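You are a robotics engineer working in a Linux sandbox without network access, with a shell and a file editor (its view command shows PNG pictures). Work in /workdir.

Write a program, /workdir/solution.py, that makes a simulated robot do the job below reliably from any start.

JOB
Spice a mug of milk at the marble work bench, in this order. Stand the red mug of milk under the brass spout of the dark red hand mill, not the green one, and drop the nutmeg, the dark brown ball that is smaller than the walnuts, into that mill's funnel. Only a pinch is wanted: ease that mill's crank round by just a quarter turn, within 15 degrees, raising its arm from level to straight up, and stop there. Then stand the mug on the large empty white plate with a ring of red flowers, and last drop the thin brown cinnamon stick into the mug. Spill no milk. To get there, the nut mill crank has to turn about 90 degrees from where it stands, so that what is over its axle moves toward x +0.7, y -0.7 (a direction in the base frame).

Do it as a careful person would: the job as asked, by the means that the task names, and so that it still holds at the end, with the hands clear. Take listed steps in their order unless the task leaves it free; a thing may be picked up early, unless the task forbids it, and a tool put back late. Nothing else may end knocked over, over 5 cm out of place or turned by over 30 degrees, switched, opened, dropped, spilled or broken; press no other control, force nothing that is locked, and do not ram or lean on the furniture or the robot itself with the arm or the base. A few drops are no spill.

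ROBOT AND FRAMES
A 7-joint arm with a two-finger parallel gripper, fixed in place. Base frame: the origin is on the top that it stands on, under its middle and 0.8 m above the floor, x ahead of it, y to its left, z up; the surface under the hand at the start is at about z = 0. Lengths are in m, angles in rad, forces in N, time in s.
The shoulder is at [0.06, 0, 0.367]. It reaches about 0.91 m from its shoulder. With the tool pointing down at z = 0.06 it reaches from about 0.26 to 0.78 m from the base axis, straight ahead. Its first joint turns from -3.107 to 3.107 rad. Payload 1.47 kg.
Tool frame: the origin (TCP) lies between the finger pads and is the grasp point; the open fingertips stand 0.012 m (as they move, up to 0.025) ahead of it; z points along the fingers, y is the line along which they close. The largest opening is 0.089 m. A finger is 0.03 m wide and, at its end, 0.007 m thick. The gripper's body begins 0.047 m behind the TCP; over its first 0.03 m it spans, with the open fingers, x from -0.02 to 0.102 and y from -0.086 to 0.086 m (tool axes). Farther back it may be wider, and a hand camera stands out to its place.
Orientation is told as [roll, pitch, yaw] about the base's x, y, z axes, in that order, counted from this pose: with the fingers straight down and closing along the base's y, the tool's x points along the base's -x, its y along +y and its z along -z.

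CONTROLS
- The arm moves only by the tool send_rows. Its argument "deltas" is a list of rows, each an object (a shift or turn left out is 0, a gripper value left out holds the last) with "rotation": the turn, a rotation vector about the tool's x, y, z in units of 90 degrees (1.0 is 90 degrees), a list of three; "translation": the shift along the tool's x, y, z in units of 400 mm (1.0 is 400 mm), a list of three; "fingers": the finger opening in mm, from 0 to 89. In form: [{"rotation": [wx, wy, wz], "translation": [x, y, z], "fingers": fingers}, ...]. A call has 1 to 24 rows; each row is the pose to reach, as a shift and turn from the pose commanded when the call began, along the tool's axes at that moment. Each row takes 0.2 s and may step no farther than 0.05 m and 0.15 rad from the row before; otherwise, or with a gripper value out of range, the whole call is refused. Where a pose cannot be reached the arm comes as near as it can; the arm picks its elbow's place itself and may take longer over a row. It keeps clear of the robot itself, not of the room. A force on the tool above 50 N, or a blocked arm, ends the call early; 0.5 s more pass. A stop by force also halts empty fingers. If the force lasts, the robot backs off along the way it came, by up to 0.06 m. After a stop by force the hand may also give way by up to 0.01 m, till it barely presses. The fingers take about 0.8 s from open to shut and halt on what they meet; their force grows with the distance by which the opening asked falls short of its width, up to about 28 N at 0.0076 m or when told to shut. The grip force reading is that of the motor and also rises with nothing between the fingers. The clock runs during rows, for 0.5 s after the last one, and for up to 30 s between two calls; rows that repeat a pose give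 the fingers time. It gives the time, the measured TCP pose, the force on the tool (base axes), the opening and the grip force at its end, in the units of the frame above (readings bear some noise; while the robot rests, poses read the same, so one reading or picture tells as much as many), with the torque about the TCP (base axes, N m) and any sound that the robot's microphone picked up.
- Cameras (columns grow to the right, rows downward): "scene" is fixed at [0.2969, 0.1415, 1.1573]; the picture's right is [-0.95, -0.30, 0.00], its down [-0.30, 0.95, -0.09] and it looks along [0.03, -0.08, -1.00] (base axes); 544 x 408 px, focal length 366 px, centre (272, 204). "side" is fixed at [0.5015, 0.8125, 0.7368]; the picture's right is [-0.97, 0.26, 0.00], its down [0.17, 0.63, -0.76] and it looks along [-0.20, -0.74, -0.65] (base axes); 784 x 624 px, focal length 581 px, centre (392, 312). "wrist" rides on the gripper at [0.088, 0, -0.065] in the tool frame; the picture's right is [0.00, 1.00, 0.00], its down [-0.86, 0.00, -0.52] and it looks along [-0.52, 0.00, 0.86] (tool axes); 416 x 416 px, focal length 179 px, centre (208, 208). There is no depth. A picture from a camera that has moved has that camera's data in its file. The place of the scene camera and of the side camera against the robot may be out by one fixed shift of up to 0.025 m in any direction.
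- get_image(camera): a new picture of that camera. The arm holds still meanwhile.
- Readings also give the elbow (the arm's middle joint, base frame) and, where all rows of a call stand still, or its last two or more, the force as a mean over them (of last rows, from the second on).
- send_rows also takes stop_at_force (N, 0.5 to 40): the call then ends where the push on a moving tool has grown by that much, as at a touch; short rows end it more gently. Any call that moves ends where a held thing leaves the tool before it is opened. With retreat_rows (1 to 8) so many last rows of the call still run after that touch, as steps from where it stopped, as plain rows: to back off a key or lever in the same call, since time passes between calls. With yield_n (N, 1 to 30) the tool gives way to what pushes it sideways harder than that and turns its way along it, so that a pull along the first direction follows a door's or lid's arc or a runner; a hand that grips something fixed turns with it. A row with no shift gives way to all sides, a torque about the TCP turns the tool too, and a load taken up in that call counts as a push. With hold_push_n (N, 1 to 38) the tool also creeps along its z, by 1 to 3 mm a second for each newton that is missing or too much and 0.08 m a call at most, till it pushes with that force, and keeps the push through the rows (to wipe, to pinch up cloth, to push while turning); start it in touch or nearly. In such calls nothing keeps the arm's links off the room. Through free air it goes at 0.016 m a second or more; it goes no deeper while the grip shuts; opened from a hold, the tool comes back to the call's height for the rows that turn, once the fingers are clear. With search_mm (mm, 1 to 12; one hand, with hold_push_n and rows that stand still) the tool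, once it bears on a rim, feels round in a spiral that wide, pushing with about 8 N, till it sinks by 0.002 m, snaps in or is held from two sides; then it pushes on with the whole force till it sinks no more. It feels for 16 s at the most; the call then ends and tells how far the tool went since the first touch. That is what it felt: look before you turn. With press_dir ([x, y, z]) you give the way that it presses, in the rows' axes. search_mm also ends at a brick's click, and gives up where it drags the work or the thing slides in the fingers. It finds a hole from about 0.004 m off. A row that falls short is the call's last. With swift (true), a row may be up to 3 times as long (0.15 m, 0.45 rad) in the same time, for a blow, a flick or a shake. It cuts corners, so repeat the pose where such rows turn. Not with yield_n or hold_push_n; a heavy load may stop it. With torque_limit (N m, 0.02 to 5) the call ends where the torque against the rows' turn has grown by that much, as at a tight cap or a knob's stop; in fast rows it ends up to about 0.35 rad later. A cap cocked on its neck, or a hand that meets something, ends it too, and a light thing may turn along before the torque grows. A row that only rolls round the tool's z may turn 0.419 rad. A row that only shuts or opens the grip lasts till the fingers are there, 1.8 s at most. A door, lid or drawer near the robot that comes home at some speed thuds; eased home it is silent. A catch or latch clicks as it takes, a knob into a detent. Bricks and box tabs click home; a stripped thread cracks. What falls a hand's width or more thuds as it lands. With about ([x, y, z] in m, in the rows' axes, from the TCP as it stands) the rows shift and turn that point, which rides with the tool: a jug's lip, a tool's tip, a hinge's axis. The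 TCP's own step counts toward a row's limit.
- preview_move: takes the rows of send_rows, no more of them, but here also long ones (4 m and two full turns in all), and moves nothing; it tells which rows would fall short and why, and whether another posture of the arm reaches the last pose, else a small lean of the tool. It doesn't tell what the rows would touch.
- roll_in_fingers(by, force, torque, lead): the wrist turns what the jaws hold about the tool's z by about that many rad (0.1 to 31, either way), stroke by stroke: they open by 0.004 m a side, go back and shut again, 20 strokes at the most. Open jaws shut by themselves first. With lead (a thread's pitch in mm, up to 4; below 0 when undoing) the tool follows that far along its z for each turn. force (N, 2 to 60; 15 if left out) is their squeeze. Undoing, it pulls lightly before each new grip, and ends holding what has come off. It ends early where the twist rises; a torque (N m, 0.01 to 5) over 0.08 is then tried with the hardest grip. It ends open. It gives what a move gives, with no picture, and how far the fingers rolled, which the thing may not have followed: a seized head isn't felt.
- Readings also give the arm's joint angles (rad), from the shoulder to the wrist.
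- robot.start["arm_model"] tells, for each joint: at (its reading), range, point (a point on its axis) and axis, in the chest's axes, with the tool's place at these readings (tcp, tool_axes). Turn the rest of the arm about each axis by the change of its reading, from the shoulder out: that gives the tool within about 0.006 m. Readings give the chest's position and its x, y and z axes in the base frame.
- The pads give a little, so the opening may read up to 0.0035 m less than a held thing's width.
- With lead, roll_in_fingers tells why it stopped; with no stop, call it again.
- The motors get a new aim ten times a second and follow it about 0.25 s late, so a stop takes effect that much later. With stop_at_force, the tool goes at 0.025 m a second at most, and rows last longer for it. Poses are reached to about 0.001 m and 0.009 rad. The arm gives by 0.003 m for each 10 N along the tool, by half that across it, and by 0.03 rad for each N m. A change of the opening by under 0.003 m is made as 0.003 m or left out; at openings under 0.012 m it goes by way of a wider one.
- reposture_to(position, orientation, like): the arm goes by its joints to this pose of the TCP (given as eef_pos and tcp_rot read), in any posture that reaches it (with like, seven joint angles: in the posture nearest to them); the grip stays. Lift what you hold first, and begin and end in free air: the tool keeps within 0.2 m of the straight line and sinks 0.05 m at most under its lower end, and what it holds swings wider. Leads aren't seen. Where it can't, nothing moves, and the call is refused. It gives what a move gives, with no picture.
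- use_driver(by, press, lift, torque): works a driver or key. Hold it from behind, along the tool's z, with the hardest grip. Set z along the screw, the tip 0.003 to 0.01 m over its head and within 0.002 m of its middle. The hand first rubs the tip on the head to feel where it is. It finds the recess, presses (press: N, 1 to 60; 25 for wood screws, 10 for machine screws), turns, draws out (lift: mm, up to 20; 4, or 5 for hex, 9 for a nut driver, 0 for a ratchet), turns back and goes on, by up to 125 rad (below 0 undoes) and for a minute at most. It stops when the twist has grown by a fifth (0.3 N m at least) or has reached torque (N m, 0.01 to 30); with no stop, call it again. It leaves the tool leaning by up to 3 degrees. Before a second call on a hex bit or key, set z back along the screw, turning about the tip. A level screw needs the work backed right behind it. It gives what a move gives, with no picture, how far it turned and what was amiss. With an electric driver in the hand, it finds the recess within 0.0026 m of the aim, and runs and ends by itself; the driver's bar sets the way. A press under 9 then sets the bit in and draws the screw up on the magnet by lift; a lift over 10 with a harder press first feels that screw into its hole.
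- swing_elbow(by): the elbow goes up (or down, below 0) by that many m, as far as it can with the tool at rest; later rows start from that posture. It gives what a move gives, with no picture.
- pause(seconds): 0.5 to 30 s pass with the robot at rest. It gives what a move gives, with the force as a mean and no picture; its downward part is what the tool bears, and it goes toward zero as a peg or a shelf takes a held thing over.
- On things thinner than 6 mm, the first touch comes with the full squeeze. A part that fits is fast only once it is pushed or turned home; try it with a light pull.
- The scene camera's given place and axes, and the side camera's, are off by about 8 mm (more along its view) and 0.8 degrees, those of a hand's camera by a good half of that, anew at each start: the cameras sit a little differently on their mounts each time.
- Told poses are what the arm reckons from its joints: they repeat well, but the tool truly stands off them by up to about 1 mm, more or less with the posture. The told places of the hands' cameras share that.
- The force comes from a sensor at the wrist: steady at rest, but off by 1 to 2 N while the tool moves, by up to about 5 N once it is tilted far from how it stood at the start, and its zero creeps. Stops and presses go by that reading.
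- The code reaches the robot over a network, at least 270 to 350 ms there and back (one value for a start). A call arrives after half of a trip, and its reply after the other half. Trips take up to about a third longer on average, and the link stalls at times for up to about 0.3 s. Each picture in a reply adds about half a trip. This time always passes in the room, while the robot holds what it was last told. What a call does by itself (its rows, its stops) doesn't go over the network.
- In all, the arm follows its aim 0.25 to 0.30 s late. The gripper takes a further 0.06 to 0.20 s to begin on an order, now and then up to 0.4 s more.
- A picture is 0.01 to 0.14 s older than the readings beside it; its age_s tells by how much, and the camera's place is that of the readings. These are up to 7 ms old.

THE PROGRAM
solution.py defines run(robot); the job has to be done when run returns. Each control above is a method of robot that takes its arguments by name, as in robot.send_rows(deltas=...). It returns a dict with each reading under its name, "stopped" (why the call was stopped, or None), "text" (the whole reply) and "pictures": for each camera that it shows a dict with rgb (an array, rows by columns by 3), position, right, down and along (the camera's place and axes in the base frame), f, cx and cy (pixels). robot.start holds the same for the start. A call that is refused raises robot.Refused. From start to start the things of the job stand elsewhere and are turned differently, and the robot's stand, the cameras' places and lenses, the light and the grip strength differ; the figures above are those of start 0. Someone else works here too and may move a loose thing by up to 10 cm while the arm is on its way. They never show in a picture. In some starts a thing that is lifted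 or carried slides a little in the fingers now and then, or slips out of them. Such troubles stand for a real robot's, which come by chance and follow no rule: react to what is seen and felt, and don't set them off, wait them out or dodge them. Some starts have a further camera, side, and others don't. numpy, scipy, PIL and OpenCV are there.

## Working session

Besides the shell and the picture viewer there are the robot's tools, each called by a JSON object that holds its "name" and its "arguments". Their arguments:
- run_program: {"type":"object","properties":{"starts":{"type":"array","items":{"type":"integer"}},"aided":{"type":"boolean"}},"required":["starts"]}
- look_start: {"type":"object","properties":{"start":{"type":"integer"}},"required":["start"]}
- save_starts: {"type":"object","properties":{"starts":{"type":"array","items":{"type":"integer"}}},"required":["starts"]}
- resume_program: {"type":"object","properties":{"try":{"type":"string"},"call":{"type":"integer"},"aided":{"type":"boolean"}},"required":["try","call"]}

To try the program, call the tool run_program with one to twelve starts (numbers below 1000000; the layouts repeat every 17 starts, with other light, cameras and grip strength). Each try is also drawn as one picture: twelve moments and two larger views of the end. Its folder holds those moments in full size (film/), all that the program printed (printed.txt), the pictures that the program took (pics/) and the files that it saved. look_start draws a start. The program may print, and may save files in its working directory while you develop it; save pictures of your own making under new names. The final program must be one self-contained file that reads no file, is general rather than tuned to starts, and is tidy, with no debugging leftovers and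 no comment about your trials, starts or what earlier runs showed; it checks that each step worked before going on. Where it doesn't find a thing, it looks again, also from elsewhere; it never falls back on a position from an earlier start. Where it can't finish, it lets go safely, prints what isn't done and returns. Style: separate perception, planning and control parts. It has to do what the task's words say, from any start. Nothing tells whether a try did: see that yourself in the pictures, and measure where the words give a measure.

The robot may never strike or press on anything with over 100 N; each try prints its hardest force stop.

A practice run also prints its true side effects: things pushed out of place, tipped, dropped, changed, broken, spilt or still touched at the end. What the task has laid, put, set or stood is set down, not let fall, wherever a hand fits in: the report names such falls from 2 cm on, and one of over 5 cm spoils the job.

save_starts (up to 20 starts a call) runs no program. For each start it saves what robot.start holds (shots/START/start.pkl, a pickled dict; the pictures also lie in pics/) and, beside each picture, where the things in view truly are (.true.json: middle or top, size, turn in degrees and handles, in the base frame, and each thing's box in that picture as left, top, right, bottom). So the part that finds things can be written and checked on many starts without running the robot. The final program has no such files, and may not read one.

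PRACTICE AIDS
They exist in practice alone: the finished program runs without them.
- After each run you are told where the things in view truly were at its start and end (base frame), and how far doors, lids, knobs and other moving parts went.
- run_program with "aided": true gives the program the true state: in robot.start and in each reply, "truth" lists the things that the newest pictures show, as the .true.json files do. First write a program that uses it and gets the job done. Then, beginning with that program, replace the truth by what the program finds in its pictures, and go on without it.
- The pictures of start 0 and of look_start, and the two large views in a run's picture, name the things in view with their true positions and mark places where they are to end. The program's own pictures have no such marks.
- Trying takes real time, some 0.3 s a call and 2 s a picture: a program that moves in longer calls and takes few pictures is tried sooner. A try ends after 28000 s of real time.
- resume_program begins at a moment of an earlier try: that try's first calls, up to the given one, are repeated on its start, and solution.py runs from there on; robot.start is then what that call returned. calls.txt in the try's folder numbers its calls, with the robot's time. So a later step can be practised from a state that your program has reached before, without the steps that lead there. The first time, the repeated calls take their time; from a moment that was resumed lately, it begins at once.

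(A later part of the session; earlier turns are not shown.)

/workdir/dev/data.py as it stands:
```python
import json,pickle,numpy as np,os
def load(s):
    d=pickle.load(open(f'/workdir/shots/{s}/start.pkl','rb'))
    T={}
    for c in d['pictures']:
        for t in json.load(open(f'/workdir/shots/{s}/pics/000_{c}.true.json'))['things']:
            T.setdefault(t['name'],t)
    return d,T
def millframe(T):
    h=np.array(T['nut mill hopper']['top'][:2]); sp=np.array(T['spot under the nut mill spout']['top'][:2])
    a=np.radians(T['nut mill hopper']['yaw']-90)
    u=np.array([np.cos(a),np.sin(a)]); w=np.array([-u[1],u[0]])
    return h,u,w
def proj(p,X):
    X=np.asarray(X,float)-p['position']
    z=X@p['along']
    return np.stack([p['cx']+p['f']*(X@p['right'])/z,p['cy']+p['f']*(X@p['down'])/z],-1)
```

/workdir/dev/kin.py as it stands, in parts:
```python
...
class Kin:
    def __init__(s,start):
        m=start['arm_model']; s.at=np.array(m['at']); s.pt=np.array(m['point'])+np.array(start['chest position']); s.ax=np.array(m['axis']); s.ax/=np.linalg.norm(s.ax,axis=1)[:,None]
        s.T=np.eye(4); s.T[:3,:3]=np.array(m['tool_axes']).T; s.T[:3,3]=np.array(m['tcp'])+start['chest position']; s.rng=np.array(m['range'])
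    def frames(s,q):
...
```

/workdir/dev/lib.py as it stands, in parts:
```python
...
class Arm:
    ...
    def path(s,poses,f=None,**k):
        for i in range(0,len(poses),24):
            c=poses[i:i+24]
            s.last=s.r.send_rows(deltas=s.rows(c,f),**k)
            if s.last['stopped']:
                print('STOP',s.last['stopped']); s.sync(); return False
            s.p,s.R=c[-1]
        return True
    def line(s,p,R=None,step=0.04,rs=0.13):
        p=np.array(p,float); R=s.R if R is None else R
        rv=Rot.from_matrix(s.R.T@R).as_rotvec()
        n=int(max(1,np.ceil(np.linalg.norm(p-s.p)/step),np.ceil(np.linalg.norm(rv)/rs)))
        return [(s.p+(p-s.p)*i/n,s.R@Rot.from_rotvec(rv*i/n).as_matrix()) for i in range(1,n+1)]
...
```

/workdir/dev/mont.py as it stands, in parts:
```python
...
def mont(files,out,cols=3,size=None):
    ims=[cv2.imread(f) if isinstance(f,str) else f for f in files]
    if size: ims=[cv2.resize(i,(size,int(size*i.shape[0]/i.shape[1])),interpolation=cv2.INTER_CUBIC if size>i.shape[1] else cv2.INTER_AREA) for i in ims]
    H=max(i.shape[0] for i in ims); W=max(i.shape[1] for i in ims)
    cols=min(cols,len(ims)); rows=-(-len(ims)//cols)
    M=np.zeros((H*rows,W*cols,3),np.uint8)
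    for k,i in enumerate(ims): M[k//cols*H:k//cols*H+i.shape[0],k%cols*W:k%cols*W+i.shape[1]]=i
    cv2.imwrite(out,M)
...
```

View /workdir/v/m.png

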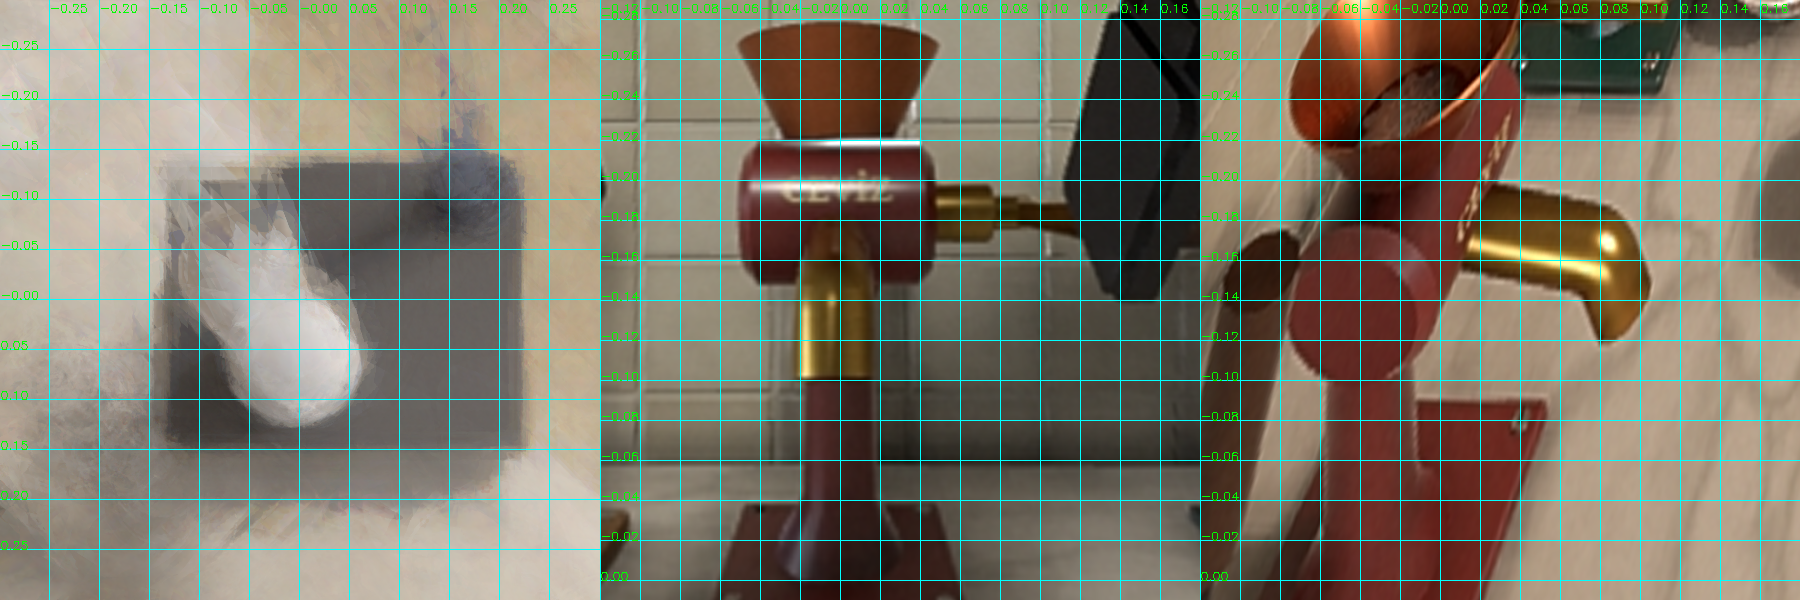

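```bash
cd /workdir; mkdir -p src; cat > src/10_arm.py <<'E'
# ---------------------------------------------------------------- the arm's geometry

DOWN = np.diag([-1.0, 1.0, -1.0])
UP = np.array([0.0, 0.0, 1.0])
OPEN = 0.0888


def turn(axis, angle):
    """Rotation matrices about a coordinate axis (0, 1, 2), for any array of angles."""
    angle = np.asarray(angle, float)
    i, j = (axis + 1) % 3, (axis + 2) % 3
    m = np.zeros(angle.shape + (3, 3))
    m[..., axis, axis] = 1
    m[..., i, i] = m[..., j, j] = np.cos(angle)
    m[..., j, i] = np.sin(angle)
    m[..., i, j] = -m[..., j, i]
    return m


def heading(angle):
    angle = np.asarray(angle, float)
    return np.stack([np.cos(angle), np.sin(angle), 0 * angle], -1)


def wrap(angle):
    return (angle + np.pi) % (2 * np.pi) - np.pi


def tool_axes(yaw, lean=0.0, side=0.0):
    """Fingers down, leaning toward `yaw` (camera underneath for lean > 0) and then along their closing line."""
    return turn(2, yaw) @ turn(0, side) @ turn(1, -np.asarray(lean, float)) @ DOWN


def rotation_between(a, b):
    """Rotation vectors, in base axes, that take the axes a to the axes b."""
    m = b @ np.swapaxes(a, -1, -2)
    return Rotation.from_matrix(m.reshape(-1, 3, 3)).as_rotvec().reshape(m.shape[:-1])


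def tip_reach(opening):
    """How far the fingertips stand ahead of the TCP; they swing forward as they close."""
    return -0.0305 + np.sqrt(0.0555 ** 2 - (0.0357 - (OPEN - opening) / 2) ** 2)


def beads(a, b, radius, count):
    return [[*p, radius] for p in np.linspace(a, b, count)]


def hand_spheres(opening):
    """Spheres (x, y, z, radius in the tool frame) round the body, camera and linkage, and round the fingers."""
    half, tip = opening / 2, tip_reach(opening)
    body = beads([0, 0, -0.165], [0, 0, -0.135], 0.042, 2)
    body += beads([0, -0.018, -0.112], [0, 0.018, -0.112], 0.037, 2)
    body += beads([0, -0.026, -0.086], [0, 0.026, -0.086], 0.030, 3)
    body += beads([0, -0.035, -0.064], [0, 0.035, -0.064], 0.021, 4)
    body += beads([-0.042, 0, -0.128], [-0.042, 0, -0.102], 0.022, 2)
    body += beads([0.040, 0, -0.125], [0.078, 0, -0.092], 0.011, 4) + [[0.096, 0, -0.078, 0.024]]
    fingers = []
    for s in (-1, 1):
        knuckle = np.array([0, s * (half + 0.030), tip - 0.066])
        body += beads([0, s * 0.050, -0.080], knuckle, 0.013, 3)
        body += beads(knuckle, [0, s * (half + 0.011), tip - 0.048], 0.013, 3)[1:]
        for x in (-0.0105, 0, 0.0105):
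            fingers += beads([x, s * (half + 0.004), tip - 0.004], [x, s * (half + 0.006), tip - 0.036], 0.005, 4)
    return np.array(body), np.array(fingers)


LINK_SPHERES = [np.array(s) for s in (
    beads([0, 0, -0.10], [0, -0.030, 0], 0.054, 3),
    beads([0, 0.045, 0], [0, 0.035, 0.09], 0.054, 3) + beads([0, 0.005, 0.13], [0, 0, 0.18], 0.050, 2),
    beads([0, 0, -0.08], [0.0525, 0.030, 0], 0.052, 3),
    beads([0, -0.045, 0], [-0.06, -0.03, 0.03], 0.050, 3) + beads([-0.0776, -0.005, 0.07], [-0.0776, 0, 0.16], 0.046, 3),
    beads([0, 0, -0.155], [0, 0.02, -0.125], 0.042, 2) + beads([0, 0.055, -0.095], [0, 0.062, 0], 0.040, 4),
    beads([0, -0.005, 0], [-0.076, 0, 0.005], 0.046, 3) + [[-0.076, 0, 0.045, 0.044]],
)]
JOINT_AXES = (2, 1, 2, 1, 2, 1, 2)


class Kinematics:
    """Forward and inverse kinematics for whole arrays of postures, built from the robot's own arm model."""

    def __init__(self, start):
        model = start["arm_model"]
        self.low, self.high = np.array(model["range"]).T
        points = np.array([*model["point"], model["tcp"]]) + start["chest position"]
        axes, before, self.offsets = np.eye(3), np.zeros(3), []
        for i, point in enumerate(points):
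            self.offsets.append(axes.T @ (point - before))
            before = point
            if i < 7:
                axes = axes @ turn(JOINT_AXES[i], model["at"][i])
        self.mount = axes.T @ np.array(model["tool_axes"]).T
        self.mount = Rotation.from_matrix(self.mount).as_matrix()
        self.shoulder = points[0]

    def frames(self, q):
        """Origins and axes of the seven joints and, last, of the tool."""
        axes, origin, out = np.eye(3), np.zeros(q.shape[:-1] + (3,)), []
        for i in range(7):
            origin = origin + axes @ self.offsets[i]
            axes = axes @ turn(JOINT_AXES[i], q[..., i])
            out.append((origin, axes))
        return out + [(origin + axes @ self.offsets[7], axes @ self.mount)]

    def pose(self, q):
        return self.frames(np.asarray(q, float))[-1]

    def solve(self, q, position, axes, rounds=6, drift=0.0):
        """Damped least squares from the postures q; the spare freedom raises the elbow and shuns the limits."""
        q = np.array(q, float)
        for n in range(rounds + 1):
            frames = self.frames(q)
            tcp, now = frames[-1]
            error = np.concatenate([position - tcp, 0.3 * rotation_between(now, axes)], -1)
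            if n == rounds:
                return q, np.linalg.norm(error, axis=-1) < 5e-4
            spin = np.stack([frames[i][1][..., JOINT_AXES[i]] for i in range(7)], -2)
            origin = np.stack([frames[i][0] for i in range(7)], -2)
            rows = np.concatenate([np.cross(spin, tcp[..., None, :] - origin), 0.3 * spin], -1)
            wish = np.zeros_like(q)
            if drift and n < rounds - 3:
                wish[..., :3] = 4 * np.cross(spin[..., :3, :], frames[3][0][..., None, :] - self.shoulder)[..., 2]
                wish += 6 * (np.maximum(self.low + 0.5 - q, 0) - np.maximum(q - self.high + 0.5, 0))
                wish = drift * np.clip(wish, -1, 1)
            error = error - np.einsum("...ji,...j->...i", rows, wish)
            damping = 1e-5 + 0.02 * np.sum(error ** 2, -1)[..., None, None]
            square = np.swapaxes(rows, -1, -2) @ rows + damping * np.eye(6)
            step = (rows @ np.linalg.solve(square, error[..., None]))[..., 0] + wish
            step /= np.maximum(1, np.abs(step).max(-1, keepdims=True) / 0.5)
            q = np.clip(q + step, self.low + 0.03, self.high - 0.03)
E
cat > dev/build.py <<'E'
import glob,sys
HEAD='''import numpy as np
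import cv2
from scipy import ndimage, optimize
from scipy.spatial.transform import Rotation
'''
def source(skip=()):
    fs=[f for f in sorted(glob.glob('/workdir/src/[0-9]*.py')) if not any(s in f for s in skip)]
    s='\n\n'.join(open(f).read() for f in fs)
    return s if any('00_' in f for f in fs) else HEAD+'\n\n'+s
if __name__=='__main__':
    open('/workdir/dev/S.py','w').write(source())
    if len(sys.argv)>1:
        open('/workdir/solution.py','w').write(source()+('' if sys.argv[1]=='final' else '\n\n'+open(sys.argv[1]).read()))
E
python3 dev/build.py
cat > /tmp/a.py <<'E'
import sys; sys.path.insert(0,'/workdir/dev')
from data import *; from S import *; from mont import mont
np.set_printoptions(precision=4,suppress=True)
ims=[]
L=[(load(s)[0],c,None,None) for s,c in((2,'side'),(2,'scene'),(13,'scene'),(5,'side'),(12,'scene'))]
L.append((load(0)[0],'side',pickle.load(open('runs/002_start0/p04.pkl','rb')),[0.45,0.298,-0.164,2.424,1.665,-0.564,2.44]))
for d,c,r,q in L:
    k=Kinematics(d); q=np.array(q or d['joint angles']); F=k.frames(q); p=(r or d)['pictures'][c]
    im=cv2.resize(p['rgb'][...,::-1],None,fx=2,fy=2)
    for i,S in enumerate(LINK_SPHERES+[np.vstack(hand_spheres(OPEN))]):
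        o,R=F[i if i<6 else 7]; X=S[:,:3]@R.T+o
        for x,rr in zip(X,S[:,3]): cv2.circle(im,tuple(int(v*2) for v in proj(p,x)),int(2*p['f']*rr/((x-p['position'])@p['along'])),[(255,0,0),(0,200,0),(0,0,255)][i%3],2)
    ims.append(im)
print(k.offsets,k.mount,tip_reach(np.array([0.0888,0.07,0.04,0.018,0])))
mont(ims,'v/m.png',3,660)
E
python3 /tmp/a.py
```

```text
[array([0.06  , 0.0001, 0.367 ]), array([0., 0., 0.]), array([ 0.   , -0.   ,  0.293]), array([ 0.0525, -0.    ,  0.    ]), array([-0.0776,  0.0001,  0.3425]), array([0., 0., 0.]), array([-0.076, -0.   ,  0.097]), array([-0.    , -0.0001,  0.1498])] [[-1.  0.  0.]
 [-0. -1.  0.]
 [ 0.  0.  1.]] [0.012  0.0184 0.0238 0.025  0.0243]
```

View /workdir/v/m.png

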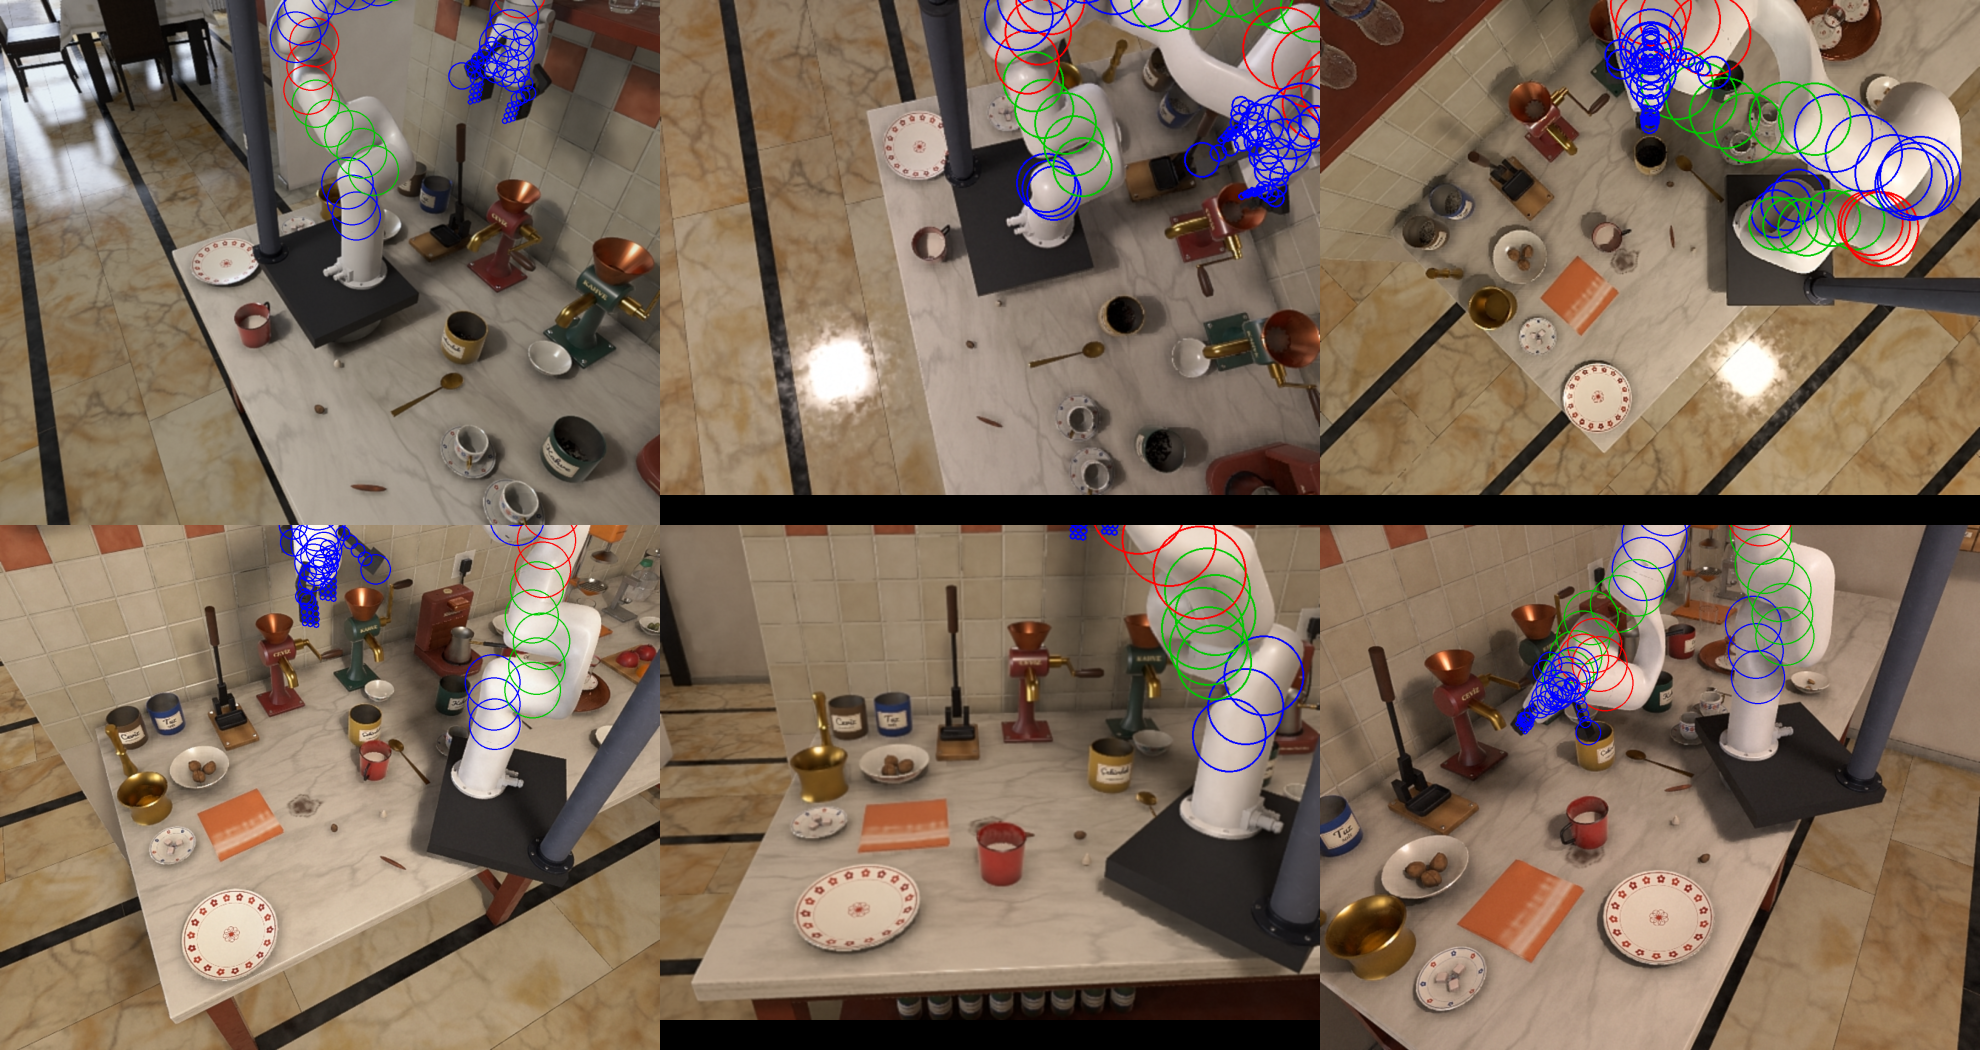

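```bash
cd /workdir; cat > dev/exp2.py <<'E'
import pickle
def rpy(R): return Rotation.from_matrix(R@DOWN).as_euler('xyz').tolist()
def run(robot):
    np.set_printoptions(precision=3,suppress=True,linewidth=200)
    k=Kinematics(robot.start); q=np.array(robot.start['joint angles']); rng=np.random.default_rng(1); t=0
    hand=np.vstack(hand_spheres(OPEN))
    def ok(q):
        F=k.frames(q); X=np.vstack([S[:,:3]@F[i if i<6 else 7][1].T+F[i if i<6 else 7][0] for i,S in enumerate(LINK_SPHERES+[hand]) if i>2])
        u=(X[:,:2]-[0.686,-0.191])@[-.707,.707]
        return X[:,2].min()>0.17 and u.min()>0.25 and np.hypot(X[-80:,0]-0.06,X[-80:,1]).min()>0.2
    out=[]
    def go(qn,tag):
        nonlocal q,t
        p,R=k.pose(qn)
        try: r=robot.reposture_to(position=p.tolist(),orientation=rpy(R),like=qn.tolist())
        except robot.Refused as e: print(tag,'refused',e,qn); return None
        print(tag,'dq',np.abs(qn-q).max().round(2),'dp',np.linalg.norm(p-k.pose(q)[0]).round(3),'dt',round(r['t']-t,1),'err',np.array(r['joint angles'])-qn,np.round(np.array(r['eef_pos'])-p,4),r['stopped'])
        q=np.array(r['joint angles']); t=r['t']; return r
    n=0
    while n<16:
        p=rng.uniform([0.3,0.1,0.2],[0.6,0.45,0.35]); R=tool_axes(rng.uniform(-3,3),rng.uniform(-1.3,1.3))
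        qn,g=k.solve(q+rng.normal(0,0.7,7),p,R,30)
        if not g or not all(ok(x) for x in np.linspace(q,qn,15)): continue
        r=go(qn,'big')
        if r is None: continue
        n+=1
        out.append((r,robot.get_image(camera='side')['pictures']['side'],robot.get_image(camera='scene')['pictures']['scene'])); t+=0.9
        if n%4==0:
            r=robot.send_rows(deltas=[{}]*5); print('  still',np.array(r['joint angles'])-q,r['elbow']); q=np.array(r['joint angles'])
            r=robot.send_rows(deltas=[{'translation':[0,0,-0.025*i]} for i in range(1,6)]); 
            q2,_=k.solve(q,*k.pose(r['joint angles']))
            print('  5cm',np.array(r['joint angles'])-q,'dls',q2-q,r['elbow']); q=np.array(r['joint angles']); t=r['t']
            p,R=k.pose(q)
            for d in(0.005,0.02,0.05): go(k.solve(q,p+[0,0,d],R)[0],'  small')
    pickle.dump(out,open('arm.pkl','wb'))
E
python3 dev/build.py dev/exp2.py
```

```text
(no output)
```

{"name": "run_program", "arguments": {"starts": [4]}}

```text
start 4: the simulator could not run this start; take another
```

```bash
cd /workdir; ls runs runs/* | head -40
```

```text
runs:
002_start0
003_start4

runs/002_start0:
calls.txt
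film
film.png
p00.pkl
p01.pkl
p02.pkl
p03.pkl
p04.pkl
p05.pkl
p06.pkl
p07.pkl
p08.pkl
p09.pkl
p10.pkl
pics
printed.txt
solution.py

runs/003_start4:
pics
printed.txt
solution.py
```

{"name": "run_program", "arguments": {"starts": [9]}}

```text
start 9: the simulator could not run this start; take another
```

```bash
cd /workdir; cat runs/003_start4/printed.txt | head; ls runs/004*/; cat > /tmp/a.py <<'E'
import sys; sys.path.insert(0,'/workdir/dev')
from data import *; from S import *
for s in (4,9):
    d,T=load(s); k=Kinematics(d); q=np.array(d['joint angles']); hand=np.vstack(hand_spheres(OPEN))
    F=k.frames(q); X=np.vstack([S[:,:3]@F[i if i<6 else 7][1].T+F[i if i<6 else 7][0] for i,S in enumerate(LINK_SPHERES+[hand]) if i>2])
    u=(X[:,:2]-[0.686,-0.191])@[-.707,.707]
    print(s,'start posture passes my filter:',X[:,2].min()>0.17, u.min()>0.25, np.hypot(X[-80:,0]-0.06,X[-80:,1]).min()>0.2)
E
timeout 60 python3 /tmp/a.py; ps aux | grep -i python | head
```

```text
pics
printed.txt
solution.py
4 start posture passes my filter: True False False
9 start posture passes my filter: True True False
agent     1435  0.0  0.0   4320  2696 ?        S    23:33   0:00 grep -i python
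```

```bash
cd /workdir; python3 - <<'E'
import re
s=open('src/10_arm.py').read()
a=s.index('LINK_SPHERES = ['); b=s.index('JOINT_AXES =')
s=s[:a]+'''LINK_SPHERES = [np.array(s) for s in (
    beads([0, 0, -0.10], [0, -0.005, 0], 0.054, 3),
    beads([0, 0.080, 0], [0, 0.080, 0.11], 0.050, 3) + beads([0, 0.020, 0.13], [0, 0, 0.18], 0.050, 2),
    beads([0, 0, -0.08], [0.0525, 0.010, 0], 0.052, 3),
    beads([0, -0.070, 0], [-0.065, -0.065, 0.04], 0.048, 3) + beads([-0.0776, -0.02, 0.08], [-0.0776, 0, 0.16], 0.048, 3),
    beads([0, 0, -0.155], [0, -0.035, -0.125], 0.040, 2) + beads([0, -0.070, -0.095], [0, -0.075, 0], 0.038, 4),
    beads([0, -0.010, 0], [-0.076, 0, 0.005], 0.046, 3) + [[-0.076, 0, -0.02, 0.044], [-0.076, 0, 0.045, 0.044]],
)]
'''+s[b:]
open('src/10_arm.py','w').write(s)
s=open('dev/build.py').read()
s=s.replace("open(sys.argv[1]).read()))","open(sys.argv[1]).read()+DOG))").replace("def source","""DOG='''

_run=run
def run(robot):
    import threading,os,sys
    def bark():
        print('WATCHDOG'); sys.stdout.flush(); os._exit(3)
    dog=threading.Timer(LIMIT,bark); dog.daemon=True; dog.start()
    try: _run(robot)
    finally: dog.cancel()
'''
def source""")
open('dev/build.py','w').write(s)
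E
cat > dev/fake.py <<'E'
import sys; sys.path.insert(0,'/workdir/dev')
from data import load
import numpy as np
from scipy.spatial.transform import Rotation as Rot
import S
class Fake:
    class Refused(Exception): pass
    def __init__(s,n):
        s.start,s.T=load(n); s.start['truth']=list(s.T.values()); s.k=S.Kinematics(s.start); s.q=np.array(s.start['joint angles']); s.t=0; s.w=0.0888; s.calls=0
    def reply(s,dt):
        s.t+=dt+0.35; s.calls+=1; p,R=s.k.pose(s.q)
        return {'stopped':None,'text':'','t':s.t,'eef_pos':p.tolist(),'tcp_rot':Rot.from_matrix(R@S.DOWN).as_euler('xyz').tolist(),'ft_force':[0,0,0],'moment':[0,0,0],'width':s.w,'grasp_force':0,'joint angles':s.q.tolist(),'elbow':[0,0,0],'truth':s.start['truth'],'pictures':{}}
    def reposture_to(s,position,orientation,like=None):
        d=np.abs(np.array(like)-s.q).max(); s.q=np.array(like); return s.reply(0.5+d*1.3)
    def send_rows(s,deltas,**k):
        p,R=s.k.pose(s.q); lt=np.zeros(3); lr=Rot.identity()
        assert 1<=len(deltas)<=24
        for d in deltas:
            t=np.array(d.get('translation',[0,0,0]))*0.4; r=Rot.from_rotvec(np.array(d.get('rotation',[0,0,0]))*np.pi/2)
            assert np.linalg.norm(t-lt)<=0.05 and (r*lr.inv()).magnitude()<=0.15
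            lt,lr=t,r; s.q,_=s.k.solve(s.q,p+R@t,R@r.as_matrix())
            if 'fingers' in d: assert 0<=d['fingers']<=89; s.w=d['fingers']/1000
        return s.reply(0.5+0.2*len(deltas))
    def preview_move(s,deltas): return {'stopped':None,'text':'all rows are reached'}
    def pause(s,seconds): return s.reply(seconds)
    def get_image(s,camera):
        r=s.reply(0); r['pictures']={camera:dict(s.start['pictures'][camera])}; return r
E
cat > dev/exp2.py <<'E'
import pickle,time
LIMIT=420
def rpy(R): return Rotation.from_matrix(R@DOWN).as_euler('xyz').tolist()
def run(robot):
    np.set_printoptions(precision=3,suppress=True,linewidth=200)
    T={t['name']:t for t in robot.start['truth']}
    k=Kinematics(robot.start); S=dict(q=np.array(robot.start['joint angles']),t=0,r=robot.start); rng=np.random.default_rng(1); t0=time.time()
    hand=np.vstack(hand_spheres(OPEN)); H=np.array([0.651,-0.2263,0]); U=heading(np.radians(135)); W=heading(np.radians(225)); pics=[]
    B=lambda u,w,z:H+u*U+w*W+z*UP
    def note(tag,r,qn):
        q=np.array(r['joint angles'])
        print(tag,'dq',np.abs(qn-S['q']).max().round(2),'dt',round(r['t']-S['t'],1),'qerr',q-qn,'perr',np.round(1000*(np.array(r['eef_pos'])-k.pose(qn)[0]),1),'F',r['ft_force'],r['moment'],'w',r['width'],r['grasp_force'],r['stopped'],round(time.time()-t0),[l for l in r['text'].split('\n') if 'sound' in l or 'short' in l])
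        S.update(q=q,t=r['t'],r=r)
    def go(qn,tag):
        p,R=k.pose(qn)
        try: r=robot.reposture_to(position=p.tolist(),orientation=rpy(R),like=qn.tolist())
        except robot.Refused as e: print(tag,'refused',e,qn); return
        note(tag,r,qn)
    def ik(p,R,spread=0.5):
        q,g=k.solve(S['q']+rng.normal(0,spread,(40,7))*(np.arange(40)>0)[:,None],p,R,30,0.05)
        c=np.abs(q-S['q']).sum(1)+100*~g+60*np.maximum(0.55-k.frames(q)[3][0][:,2],0)+10*np.maximum(np.abs(q[:,[0,2,4,6]]).max(1)-2.7,0)
        assert c.min()<100
        return q[c.argmin()]
    def rows(poses,tag,f=None,**kw):
        p,R=np.array(S['r']['eef_pos']),Rotation.from_euler('xyz',S['r']['tcp_rot']).as_matrix()@DOWN; qn=S['q']; D=[]
        for a,b in poses:
            qn,_=k.solve(qn,a,b); D.append({'translation':(R.T@(a-p)/0.4).tolist(),'rotation':(Rotation.from_matrix(R.T@b).as_rotvec()/np.pi*2).tolist(),**({} if f is None else {'fingers':f})})
        note(tag,robot.send_rows(deltas=D,**kw),qn)
    def line(b,n,tag,**kw):
        p,R=k.pose(S['q']); rows([(x,R) for x in np.linspace(p,b,n+1)[1:]],tag,**kw)
    def pic(tag,c='wrist'):
        r=robot.get_image(camera=c); pics.append(dict(r['pictures'][c],tag=tag,cam=c,q=S['q'],truth=r.get('truth'),reading={a:b for a,b in S['r'].items() if a not in('pictures','truth')})); S['t']+=0.35
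        pickle.dump(pics,open('pics.pkl','wb'))
    for u,w,y in((0.32,0.12,-0.3),(0.32,-0.03,-0.9),(0.32,-0.18,-1.5),(0.40,-0.27,-2.0),(0.55,-0.27,-1.3),(0.62,-0.13,-0.5),(0.47,-0.12,0.3),(0.48,0.02,0.9)):
        go(ik(B(u,w,0.37),tool_axes(y+0.3,-0.2)),'survey'); pic('survey')
    m=np.array(T['enamel mug']['centre'])*[1,1,0]; hy=np.radians(T['enamel mug']['yaw'])
    yaw=min((hy+d for d in(0.8,-0.8,np.pi+0.8,np.pi-0.8,0)),key=lambda a:abs(wrap(a+0.3)))
    go(ik(m+[0.04,0,0.17],tool_axes(0.3)),'overmug'); pic('mug')
    R=tool_axes(yaw,0.78); g=m+0.056*UP-0.005*heading(yaw)
    go(ik(g-0.1*R[:,2]+0.03*UP,R),'pre'); pic('pre'); pic('arm','side')
    line(g-0.06*R[:,2],2,'near'); line(g,6,'down',stop_at_force=5); pic('atmug'); line(g,1,'close',f=0)
    line(g+0.028*UP,3,'lift'); pic('held')
    e=B(0.24,0,0.084); y1=-np.pi/4
    for s in (0.1,0.4,0.7,1.0):
        go(k.solve(S['q'],(g+0.028*UP)*(1-s)+e*s,tool_axes(yaw+wrap(y1-yaw)*s,0.78),12)[0],'carry')
    line(B(0.112,0,0.066),12,'under'); line(B(0.112,0,0.045),5,'set',stop_at_force=3); pic('under','side')
    p,R=k.pose(S['q']); line(p,1,'open',f=89); line(p-0.09*R[:,2],5,'back'); pic('back'); line(B(0.28,0.0,0.3),5,'up')
    def cr(a,back=0.0,lean=None):
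        rad=np.cos(a)*U+np.sin(a)*UP; b=0.5+a*0.6; z=-(np.cos(b)*U+np.sin(b)*UP); x=W
        return B(0,0.135,0.19)+0.085*rad-(0.008+back)*z,np.column_stack([x,np.cross(z,x),z])
    go(ik(*cr(0,0.09),1.0),'precrank'); pic('precrank'); pic('arm','side')
    line(cr(0)[0],6,'in',f=45,stop_at_force=6); rows([cr(0)],'close',f=0); pic('crankgrip')
    for j in range(3): rows([cr(np.pi/2*(j+i/5)/3) for i in range(1,6)]+[cr(np.pi/2*(j+1)/3)]*2,'turn')
    pic('arm','side'); rows([cr(np.pi/2)],'open',f=45); line(cr(np.pi/2,0.07)[0],4,'out'); pic('cranked')
    line(B(0.25,0.1,0.36),8,'away'); go(ik(B(0.2,0.05,0.36),tool_axes(-np.pi/4,0.1)),'look'); pic('cranked')
    print(robot.preview_move(deltas=[{'translation':[0,0,-0.1]}])['text'])
E
python3 dev/build.py dev/exp2.py; cd /tmp; time timeout 100 python3 -c "
import sys; sys.path[:0]=['/workdir/dev','/workdir']
import fake,solution
for s in (0,1,15):
    f=fake.Fake(s); solution.run(f); print(f.t,f.calls)
" | cut -c1-90 | awk '{printf "%s %s %s | ", $1,$3,$5} END{print ""}'
```

```text
survey 0.56 1.6 | survey 0.92 2.1 | survey 5.21 7.6 | survey 0.71 1.8 | survey 0.41 1.4 | survey 0.84 1.9 | survey 0.72 1.8 | survey 0.45 1.4 | overmug 0.9 2.0 | pre 1.78 3.2 | near 0.67 1.2 | down 0.25 2.1 | close 0.0 1.0 | lift 0.12 1.5 | carry 0.02 0.9 | carry 0.06 0.9 | carry 0.05 0.9 | carry 0.06 0.9 | under 0.34 3.2 | set 0.06 1.9 | open 0.0 1.0 | back 0.29 1.9 | up 1.38 1.9 | precrank 1.79 3.2 | in 0.42 2.0 | close 0.0 1.0 | turn 0.75 2.2 | turn 1.23 2.2 | Traceback (most recent call last):
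  File "<string>", line 5, in <module>
    f=fake.Fake(s); solution.run(f); print(f.t,f.calls)
                    ~~~~~~~~~~~~^^^
  File "/workdir/solution.py", line 203, in run
    try: _run(robot)
         ~~~~^^^^^^^
  File "/workdir/solution.py", line 191, in run
    for j in range(3): rows([cr(np.pi/2*(j+i/5)/3) for i in range(1,6)]+[cr(np.pi/2*(j+1)/3)]*2,'turn')
                       ~~~~^^^^^^^^^^^^^^^^^^^^^^^^^^^^^^^^^^^^^^^^^^^^^^^^^^^^^^^^^^^^^^^^^^^^^^^^^^^^
  File "/workdir/solution.py", line 166, in rows
    note(tag,robot.send_rows(deltas=D,**kw),qn)
             ~~~~~~~~~~~~~~~^^^^^^^^^^^^^^^
  File "/workdir/dev/fake.py", line 20, in send_rows
    assert np.linalg.norm(t-lt)<=0.05 and (r*lr.inv()).magnitude()<=0.15
           ^^^^^^^^^^^^^^^^^^^^^^^^^^^^^^^^^^^^^^^^^^^^^^^^^^^^^^^^^^^^^
AssertionError

real	0m1.719s
user	0m0.929s
sys	0m0.248s
```

```bash
cd /workdir; python3 - <<'E'
s=open('dev/exp2.py').read()
s=s.replace("        note(tag,robot.send_rows(deltas=D,**kw),qn)","        try: note(tag,robot.send_rows(deltas=D,**kw),qn)\n        except (robot.Refused,AssertionError) as e: print(tag,'refused',e)")
s=s.replace("def ik(p,R,spread=0.5):","def ik(p,R,spread=0.5,then=()):").replace("        assert c.min()<100","""        x=q
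        for a,b in then:
            y,g=k.solve(x,a,b); c=c+30*~g+20*np.abs(y-x).max(1); x=y""")
s=s.replace("ik(*cr(0,0.09),1.0)","ik(*cr(0,0.09),1.5,[cr(0,0.04)]+[cr(a) for a in np.linspace(0,1.57,12)])")
open('dev/exp2.py','w').write(s)
E
python3 dev/build.py dev/exp2.py; cd /tmp; time timeout 100 python3 -c "
import sys; sys.path[:0]=['/workdir/dev','/workdir']
import fake,solution
for s in (0,15,7):
    f=fake.Fake(s); solution.run(f); print(f.t,f.calls)
" | cut -c1-90 | awk '{printf "%s %s | ", $1,$3} END{print ""}'
```

```text
survey 0.56 | survey 0.92 | survey 5.21 | survey 0.71 | survey 0.41 | survey 0.84 | survey 0.72 | survey 0.45 | overmug 0.9 | pre 1.78 | near 0.67 | down 0.25 | close 0.0 | lift 0.12 | carry 0.02 | carry 0.06 | carry 0.05 | carry 0.06 | under 0.34 | set 0.06 | open 0.0 | back 0.29 | up 1.38 | precrank 3.65 | in 0.38 | close 0.0 | turn 0.65 | turn 0.65 | turn 0.62 | open 0.0 | out 0.15 | away 0.98 | look 4.3 | all are | 78.4582225908968  | survey 1.08 | survey 0.62 | survey 0.52 | survey 0.72 | survey 0.42 | survey 0.45 | survey 0.75 | survey 0.47 | overmug 0.86 | pre 1.67 | near 0.7 | down 0.43 | close 0.0 | lift 0.18 | carry 0.07 | carry 0.24 | carry 0.25 | carry 0.22 | under 0.52 | set 0.05 | open 0.0 | back 0.36 | up 0.94 | precrank 2.95 | in 0.34 | close 0.0 | turn 0.66 | turn 0.65 | turn 0.63 | open 0.0 | out 0.15 | away 1.03 | look 4.48 | all are | 72.10323871885457  | survey 0.87 | survey 0.63 | survey 0.56 | survey 0.72 | survey 0.42 | survey 0.47 | survey 0.72 | survey 0.46 | overmug 0.86 | pre 1.51 | near 0.49 | down 0.25 | close 0.0 | lift 0.12 | carry 0.06 | carry 0.18 | carry 0.16 | carry 0.15 | under 0.34 | set 0.05 | open 0.0 | back 0.24 | up 0.88 | precrank 2.85 | in 0.28 | close 0.0 | turn 0.69 | turn 0.9 | turn 0.56 | open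 0.0 | out 0.13 | away 1.25 | look 1.51 | all are | 67.3592303351956  | 
real	0m2.148s
user	0m1.960s
sys	0m0.145s
```

{"name": "run_program", "arguments": {"starts": [0,15], "aided": true}}

```text
start 0: the program ran to its end; ended at 74 s after 55 calls; force stops 0; side effects: none; picture: runs/005_start0/film.png
truly, at the start (base frame, m): enamel mug middle [0.447, 0.094, 0.038], turned 28.0 degrees; spot under the nut mill spout top [0.576, -0.152, 0.0], turned -135.0 degrees; nutmeg middle [0.231, 0.21, 0.009], turned -155.0 degrees; nut mill hopper top [0.651, -0.226, 0.23], turned -135.0 degrees; nut mill crank middle [0.527, -0.261, 0.19], turned to -0.0 degrees (shut 0.0, open 360.0); dessert plate middle [0.354, 0.316, 0.011], turned -169.0 degrees; cinnamon stick middle [0.217, -0.005, 0.005], turned 2.0 degrees; coffee mill crank middle [0.381, -0.496, 0.263], turned to 90.0 degrees (shut 0.0, open 360.0)
truly, at the end (base frame, m): enamel mug middle [0.591, -0.146, 0.038], turned 14.0 degrees; spot under the nut mill spout top [0.576, -0.152, 0.0], turned -135.0 degrees; nutmeg middle [0.231, 0.21, 0.009], turned -155.0 degrees; nut mill hopper top [0.651, -0.226, 0.23], turned -135.0 degrees; nut mill crank middle [0.528, -0.262, 0.178], turned to -10.8 degrees (shut 0.0, open 360.0); dessert plate middle [0.354, 0.316, 0.011], turned -169.0 degrees; cinnamon stick middle [0.217, -0.005, 0.005], turned 2.0 degrees; nutcracker lever middle [0.757, -0.092, 0.235], turned to -75.0 degrees (shut -75.0, open 11.0); coffee bean tin middle [0.375, -0.163, 0.043], turned -135.0 degrees; coffee mill crank middle [0.381, -0.496, 0.263], turned to 90.0 degrees (shut 0.0, open 360.0); soup spoon middle [0.233, -0.106, 0.003], turned -45.0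 degrees; grounds cup middle [0.378, -0.35, 0.018], turned -135.0 degrees
truly, parts that move: nut mill crank turns from 0 (shut) to 360 (open) degrees: -0 at the start, -10.8 to -0 on the way, -10.8 at the end; coffee mill crank turns from 0 (shut) to 360 (open) degrees: 90 at the start, 90 to 90 on the way, 90 at the end; nutcracker lever turns from -75 (shut) to 11 (open) degrees: -75 at the start, -75 to -75 on the way, -75 at the end

carry dq 0.06 dt 1.1 qerr [ 0.049 -0.029 -0.046 -0.003  0.002 -0.029  0.02 ] perr [-0.2 -0.4 -0.3] F [0.5, 1.7, -2.3] [-0.18, 0.08, -0.2] w 0.0769 28.2 None 81 []
carry dq 0.06 dt 1.1 qerr [-0.026  0.013  0.024  0.004 -0.003  0.014 -0.012] perr [-0.4  0.1 -0.1] F [0.8, 1.8, -2.0] [-0.15, 0.12, -0.2] w 0.0769 27.8 None 85 []
under dq 0.34 dt 3.3 qerr [ 0.003 -0.001 -0.003  0.001 -0.003  0.     0.004] perr [-0.1 -0.3 -0.4] F [0.7, 2.1, -2.3] [-0.22, 0.1, -0.22] w 0.0769 27.5 None 96 []
set dq 0.06 dt 1.5 qerr [-0.007 -0.043  0.012  0.014  0.033 -0.019 -0.015] perr [ 0.5  0.4 13.5] F [0.6, 2.1, -2.3] [-0.22, 0.08, -0.22] w 0.0769 27.7 stopped in row 4: the force on the tool changed by as much as was asked; the commanded pose now lies on the row's line, as far along as the tool got 100 []
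open dq 0.0 dt 1.6 qerr [0.    0.    0.    0.001 0.    0.    0.   ] perr [-0.5  0.  -0.6] F [0.7, 1.8, -0.3] [-0.22, 0.05, -0.2] w 0.0888 0.0 None 106 []
back dq 0.3 dt 1.9 qerr [ 0.015 -0.011 -0.018 -0.004  0.009 -0.018  0.006] perr [ 0.2 -0.2  0.8] F [0.5, 1.9, -0.4] [-0.23, 0.03, -0.2] w 0.0888 0.2 None 111 []
up dq 1.33 dt 1.9 qerr [ 0.04   0.011 -0.041  0.001 -0.041  0.01   0.028] perr [-0.9  0.1 -0.1] F [0.8, 1.8, -0.2] [-0.22, 0.07, -0.21] w 0.0888 0.1 None 120 []
precrank refused it found no way there; nothing moved [-2.262 -0.483  2.106  2.954  0.412 -0.916  2.035]
in dq 1.46 dt 11.2 qerr [ 0.176 -0.099 -0.147  0.033  0.022 -0.043  0.063] perr [-3.6 17.5  8. ] F [0.7, 1.7, -0.1] [-0.18, 0.08, -0.2] w 0.0451 0.0 stopped in row 6: the force on the tool changed by as much as was asked; the commanded pose now lies on the row's line, as far along as the tool got 152 []
close refused row 1 steps farther than a row can; nothing moved
turn refused row 1 steps farther than a row can; nothing moved
turn refused row 1 steps farther than a row can; nothing moved
turn refused row 1 steps farther than a row can; nothing moved
open refused row 1 steps farther than a row can; nothing moved
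out dq 1.33 dt 3.7 qerr [ 0.032 -0.002 -0.027  0.     0.031  0.008 -0.026] perr [0.6 0.8 0.2] F [1.0, 2.4, 0.1] [-0.25, 0.12, -0.28] w 0.0451 0.0 None 167 []
away dq 0.91 dt 3.2 qerr [ 0.218  0.056 -0.257 -0.024 -0.42   0.071  0.295] perr [-0.1 -0.6 -1.1] F [0.3, 1.6, -0.5] [-0.2, 0.03, -0.16] w 0.0451 0.0 None 177 []
look dq 0.7 dt 1.8 qerr [ 0.023 -0.001 -0.022  0.001 -0.002 -0.001  0.001] perr [-0.4 -0.2  0.2] F [0.0, -0.1, 0.3] [0.0, 0.0, -0.01] w 0.0451 0.1 None 182 []
every row is in reach

start 15: the program ran to its end; ended at 86 s after 55 calls; force stops 0; side effects: none; picture: runs/005_start15/film.png
truly, at the start (base frame, m): enamel mug middle [0.349, 0.146, 0.038], turned 35.0 degrees; spot under the nut mill spout top [0.576, -0.152, 0.0], turned -135.0 degrees; nutmeg middle [0.272, 0.042, 0.009], turned -55.0 degrees; nut mill hopper top [0.651, -0.226, 0.23], turned -135.0 degrees; nut mill crank middle [0.527, -0.261, 0.19], turned to -0.0 degrees (shut 0.0, open 360.0); dessert plate middle [0.398, 0.393, 0.011], turned 143.0 degrees; cinnamon stick middle [0.282, 0.215, 0.005], turned -155.0 degrees
truly, at the end (base frame, m): enamel mug middle [0.596, -0.153, 0.038], turned 20.0 degrees; nutmeg middle [0.272, 0.042, 0.009], turned -55.0 degrees; nut mill hopper top [0.651, -0.226, 0.23], turned -135.0 degrees; nut mill crank middle [0.572, -0.306, 0.253], turned to 90.7 degrees (shut 0.0, open 360.0); dessert plate middle [0.398, 0.393, 0.011], turned 143.0 degrees; cinnamon stick middle [0.282, 0.215, 0.005], turned -155.0 degrees; nutcracker lever middle [0.757, -0.092, 0.235], turned to -75.0 degrees (shut -75.0, open 11.0); coffee bean tin middle [0.375, -0.163, 0.043], turned -135.0 degrees; coffee mill crank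 middle [0.381, -0.496, 0.263], turned to 90.0 degrees (shut 0.0, open 360.0); soup spoon middle [0.233, -0.106, 0.003], turned -45.0 degrees; grounds cup middle [0.378, -0.35, 0.018], turned -135.0 degrees
truly, parts that move: nut mill crank turns from 0 (shut) to 360 (open) degrees: -0 at the start, -0.2 to 90.7 on the way, 90.7 at the end; coffee mill crank turns from 0 (shut) to 360 (open) degrees: 90 at the start, 90 to 90 on the way, 90 at the end; nutcracker lever turns from -75 (shut) to 11 (open) degrees: -75 at the start, -75 to -75 on the way, -75 at the end
 0.2] F [0.2, -0.2, -2.2] [0.04, 0.05, 0.0] w 0.0732 18.8 None 100 []
set dq 0.05 dt 1.7 qerr [ 0.019 -0.028 -0.025  0.016  0.011 -0.017 -0.022] perr [-0.3  0.1 12.1] F [0.5, -0.1, -1.9] [0.05, 0.1, -0.03] w 0.0732 19.6 stopped in row 4: the force on the tool changed by as much as was asked; the commanded pose now lies on the row's line, as far along as the tool got 104 []
open dq 0.0 dt 1.9 qerr [-0.002  0.002  0.002 -0.002  0.     0.001  0.   ] perr [ 0.7 -0.5 -0.2] F [0.3, -0.2, 0.2] [0.02, 0.04, -0.01] w 0.0888 0.1 None 112 []
back dq 0.39 dt 1.9 qerr [ 0.001 -0.002  0.001  0.001 -0.002  0.002  0.003] perr [-0.5  0.1  0. ] F [0.1, -0.3, -0.2] [0.01, 0.0, 0.02] w 0.0888 0.0 None 119 []
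up dq 1.03 dt 2.4 qerr [ 0.017 -0.074  0.019 -0.025 -0.087  0.048  0.076] perr [ 1.2 -0.6  0.6] F [0.6, -0.3, 0.0] [0.02, 0.08, -0.03] w 0.0888 0.0 None 126 []
precrank dq 2.65 dt 4.2 qerr [-0.048 -0.027  0.047 -0.001  0.015 -0.015 -0.033] perr [-0.2 -0.1  0.2] F [0.3, -0.2, 0.2] [0.03, 0.04, -0.02] w 0.0888 0.1 None 139 []
in dq 0.34 dt 4.9 qerr [-0.01  -0.005  0.022 -0.005  0.027  0.004 -0.021] perr [ 0.5 -0.  -1.1] F [0.5, -0.3, 0.3] [0.03, 0.06, -0.02] w 0.0456 0.0 None 156 []
close dq 0.01 dt 1.8 qerr [-0.001 -0.014 -0.004  0.005 -0.013  0.008 -0.006] perr [-0.8  0.9  0.5] F [1.7, 1.9, 0.3] [0.14, 0.17, -0.04] w 0.0224 19.7 None 161 []
turn dq 0.65 dt 2.6 qerr [-0.004 -0.003  0.01   0.001  0.022  0.    -0.017] perr [-0.5  0.5 -0.7] F [-0.5, 3.9, -1.8] [0.17, 0.16, -0.03] w 0.0224 19.5 None 169 []
turn dq 0.66 dt 2.4 qerr [-0.037 -0.018  0.036 -0.    -0.043 -0.001  0.03 ] perr [-0.3 -0.2  0.2] F [0.0, 3.2, -1.9] [0.21, 0.11, -0.09] w 0.0224 19.6 None 176 []
turn dq 0.62 dt 2.3 qerr [ 0.001  0.002 -0.002 -0.004 -0.003  0.003  0.008] perr [ 0.4 -0.2  1.2] F [-1.3, 2.2, -0.4] [0.12, 0.13, -0.03] w 0.0224 19.9 None 183 []
open dq 0.01 dt 2.0 qerr [ 0.003 -0.005 -0.001  0.008 -0.002 -0.014 -0.003] perr [ 0.3 -0.3  0.3] F [0.3, 0.0, 0.0] [-0.01, 0.05, 0.0] w 0.0448 0.0 None 191 []
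out dq 0.15 dt 1.9 qerr [-0.008 -0.001  0.009 -0.003 -0.004  0.002  0.001] perr [ 0.2 -0.1  0.7] F [0.0, 0.2, 0.0] [-0.02, -0.01, 0.01] w 0.0448 0.0 None 195 []
away dq 1.01 dt 2.9 qerr [-0.04   0.013  0.031  0.006  0.019 -0.015 -0.015] perr [-0.2  0.2 -0.2] F [0.1, -0.3, 0.1] [0.04, 0.03, 0.01] w 0.0448 0.0 None 205 []
look dq 4.5 dt 6.2 qerr [-0.013  0.018  0.002 -0.001  0.02  -0.011 -0.013] perr [0.3 0.  0.1] F [0.1, -0.2, -0.1] [0.02, 0.02, 0.01] w 0.0448 0.1 None 220 []
every row is in reach
```

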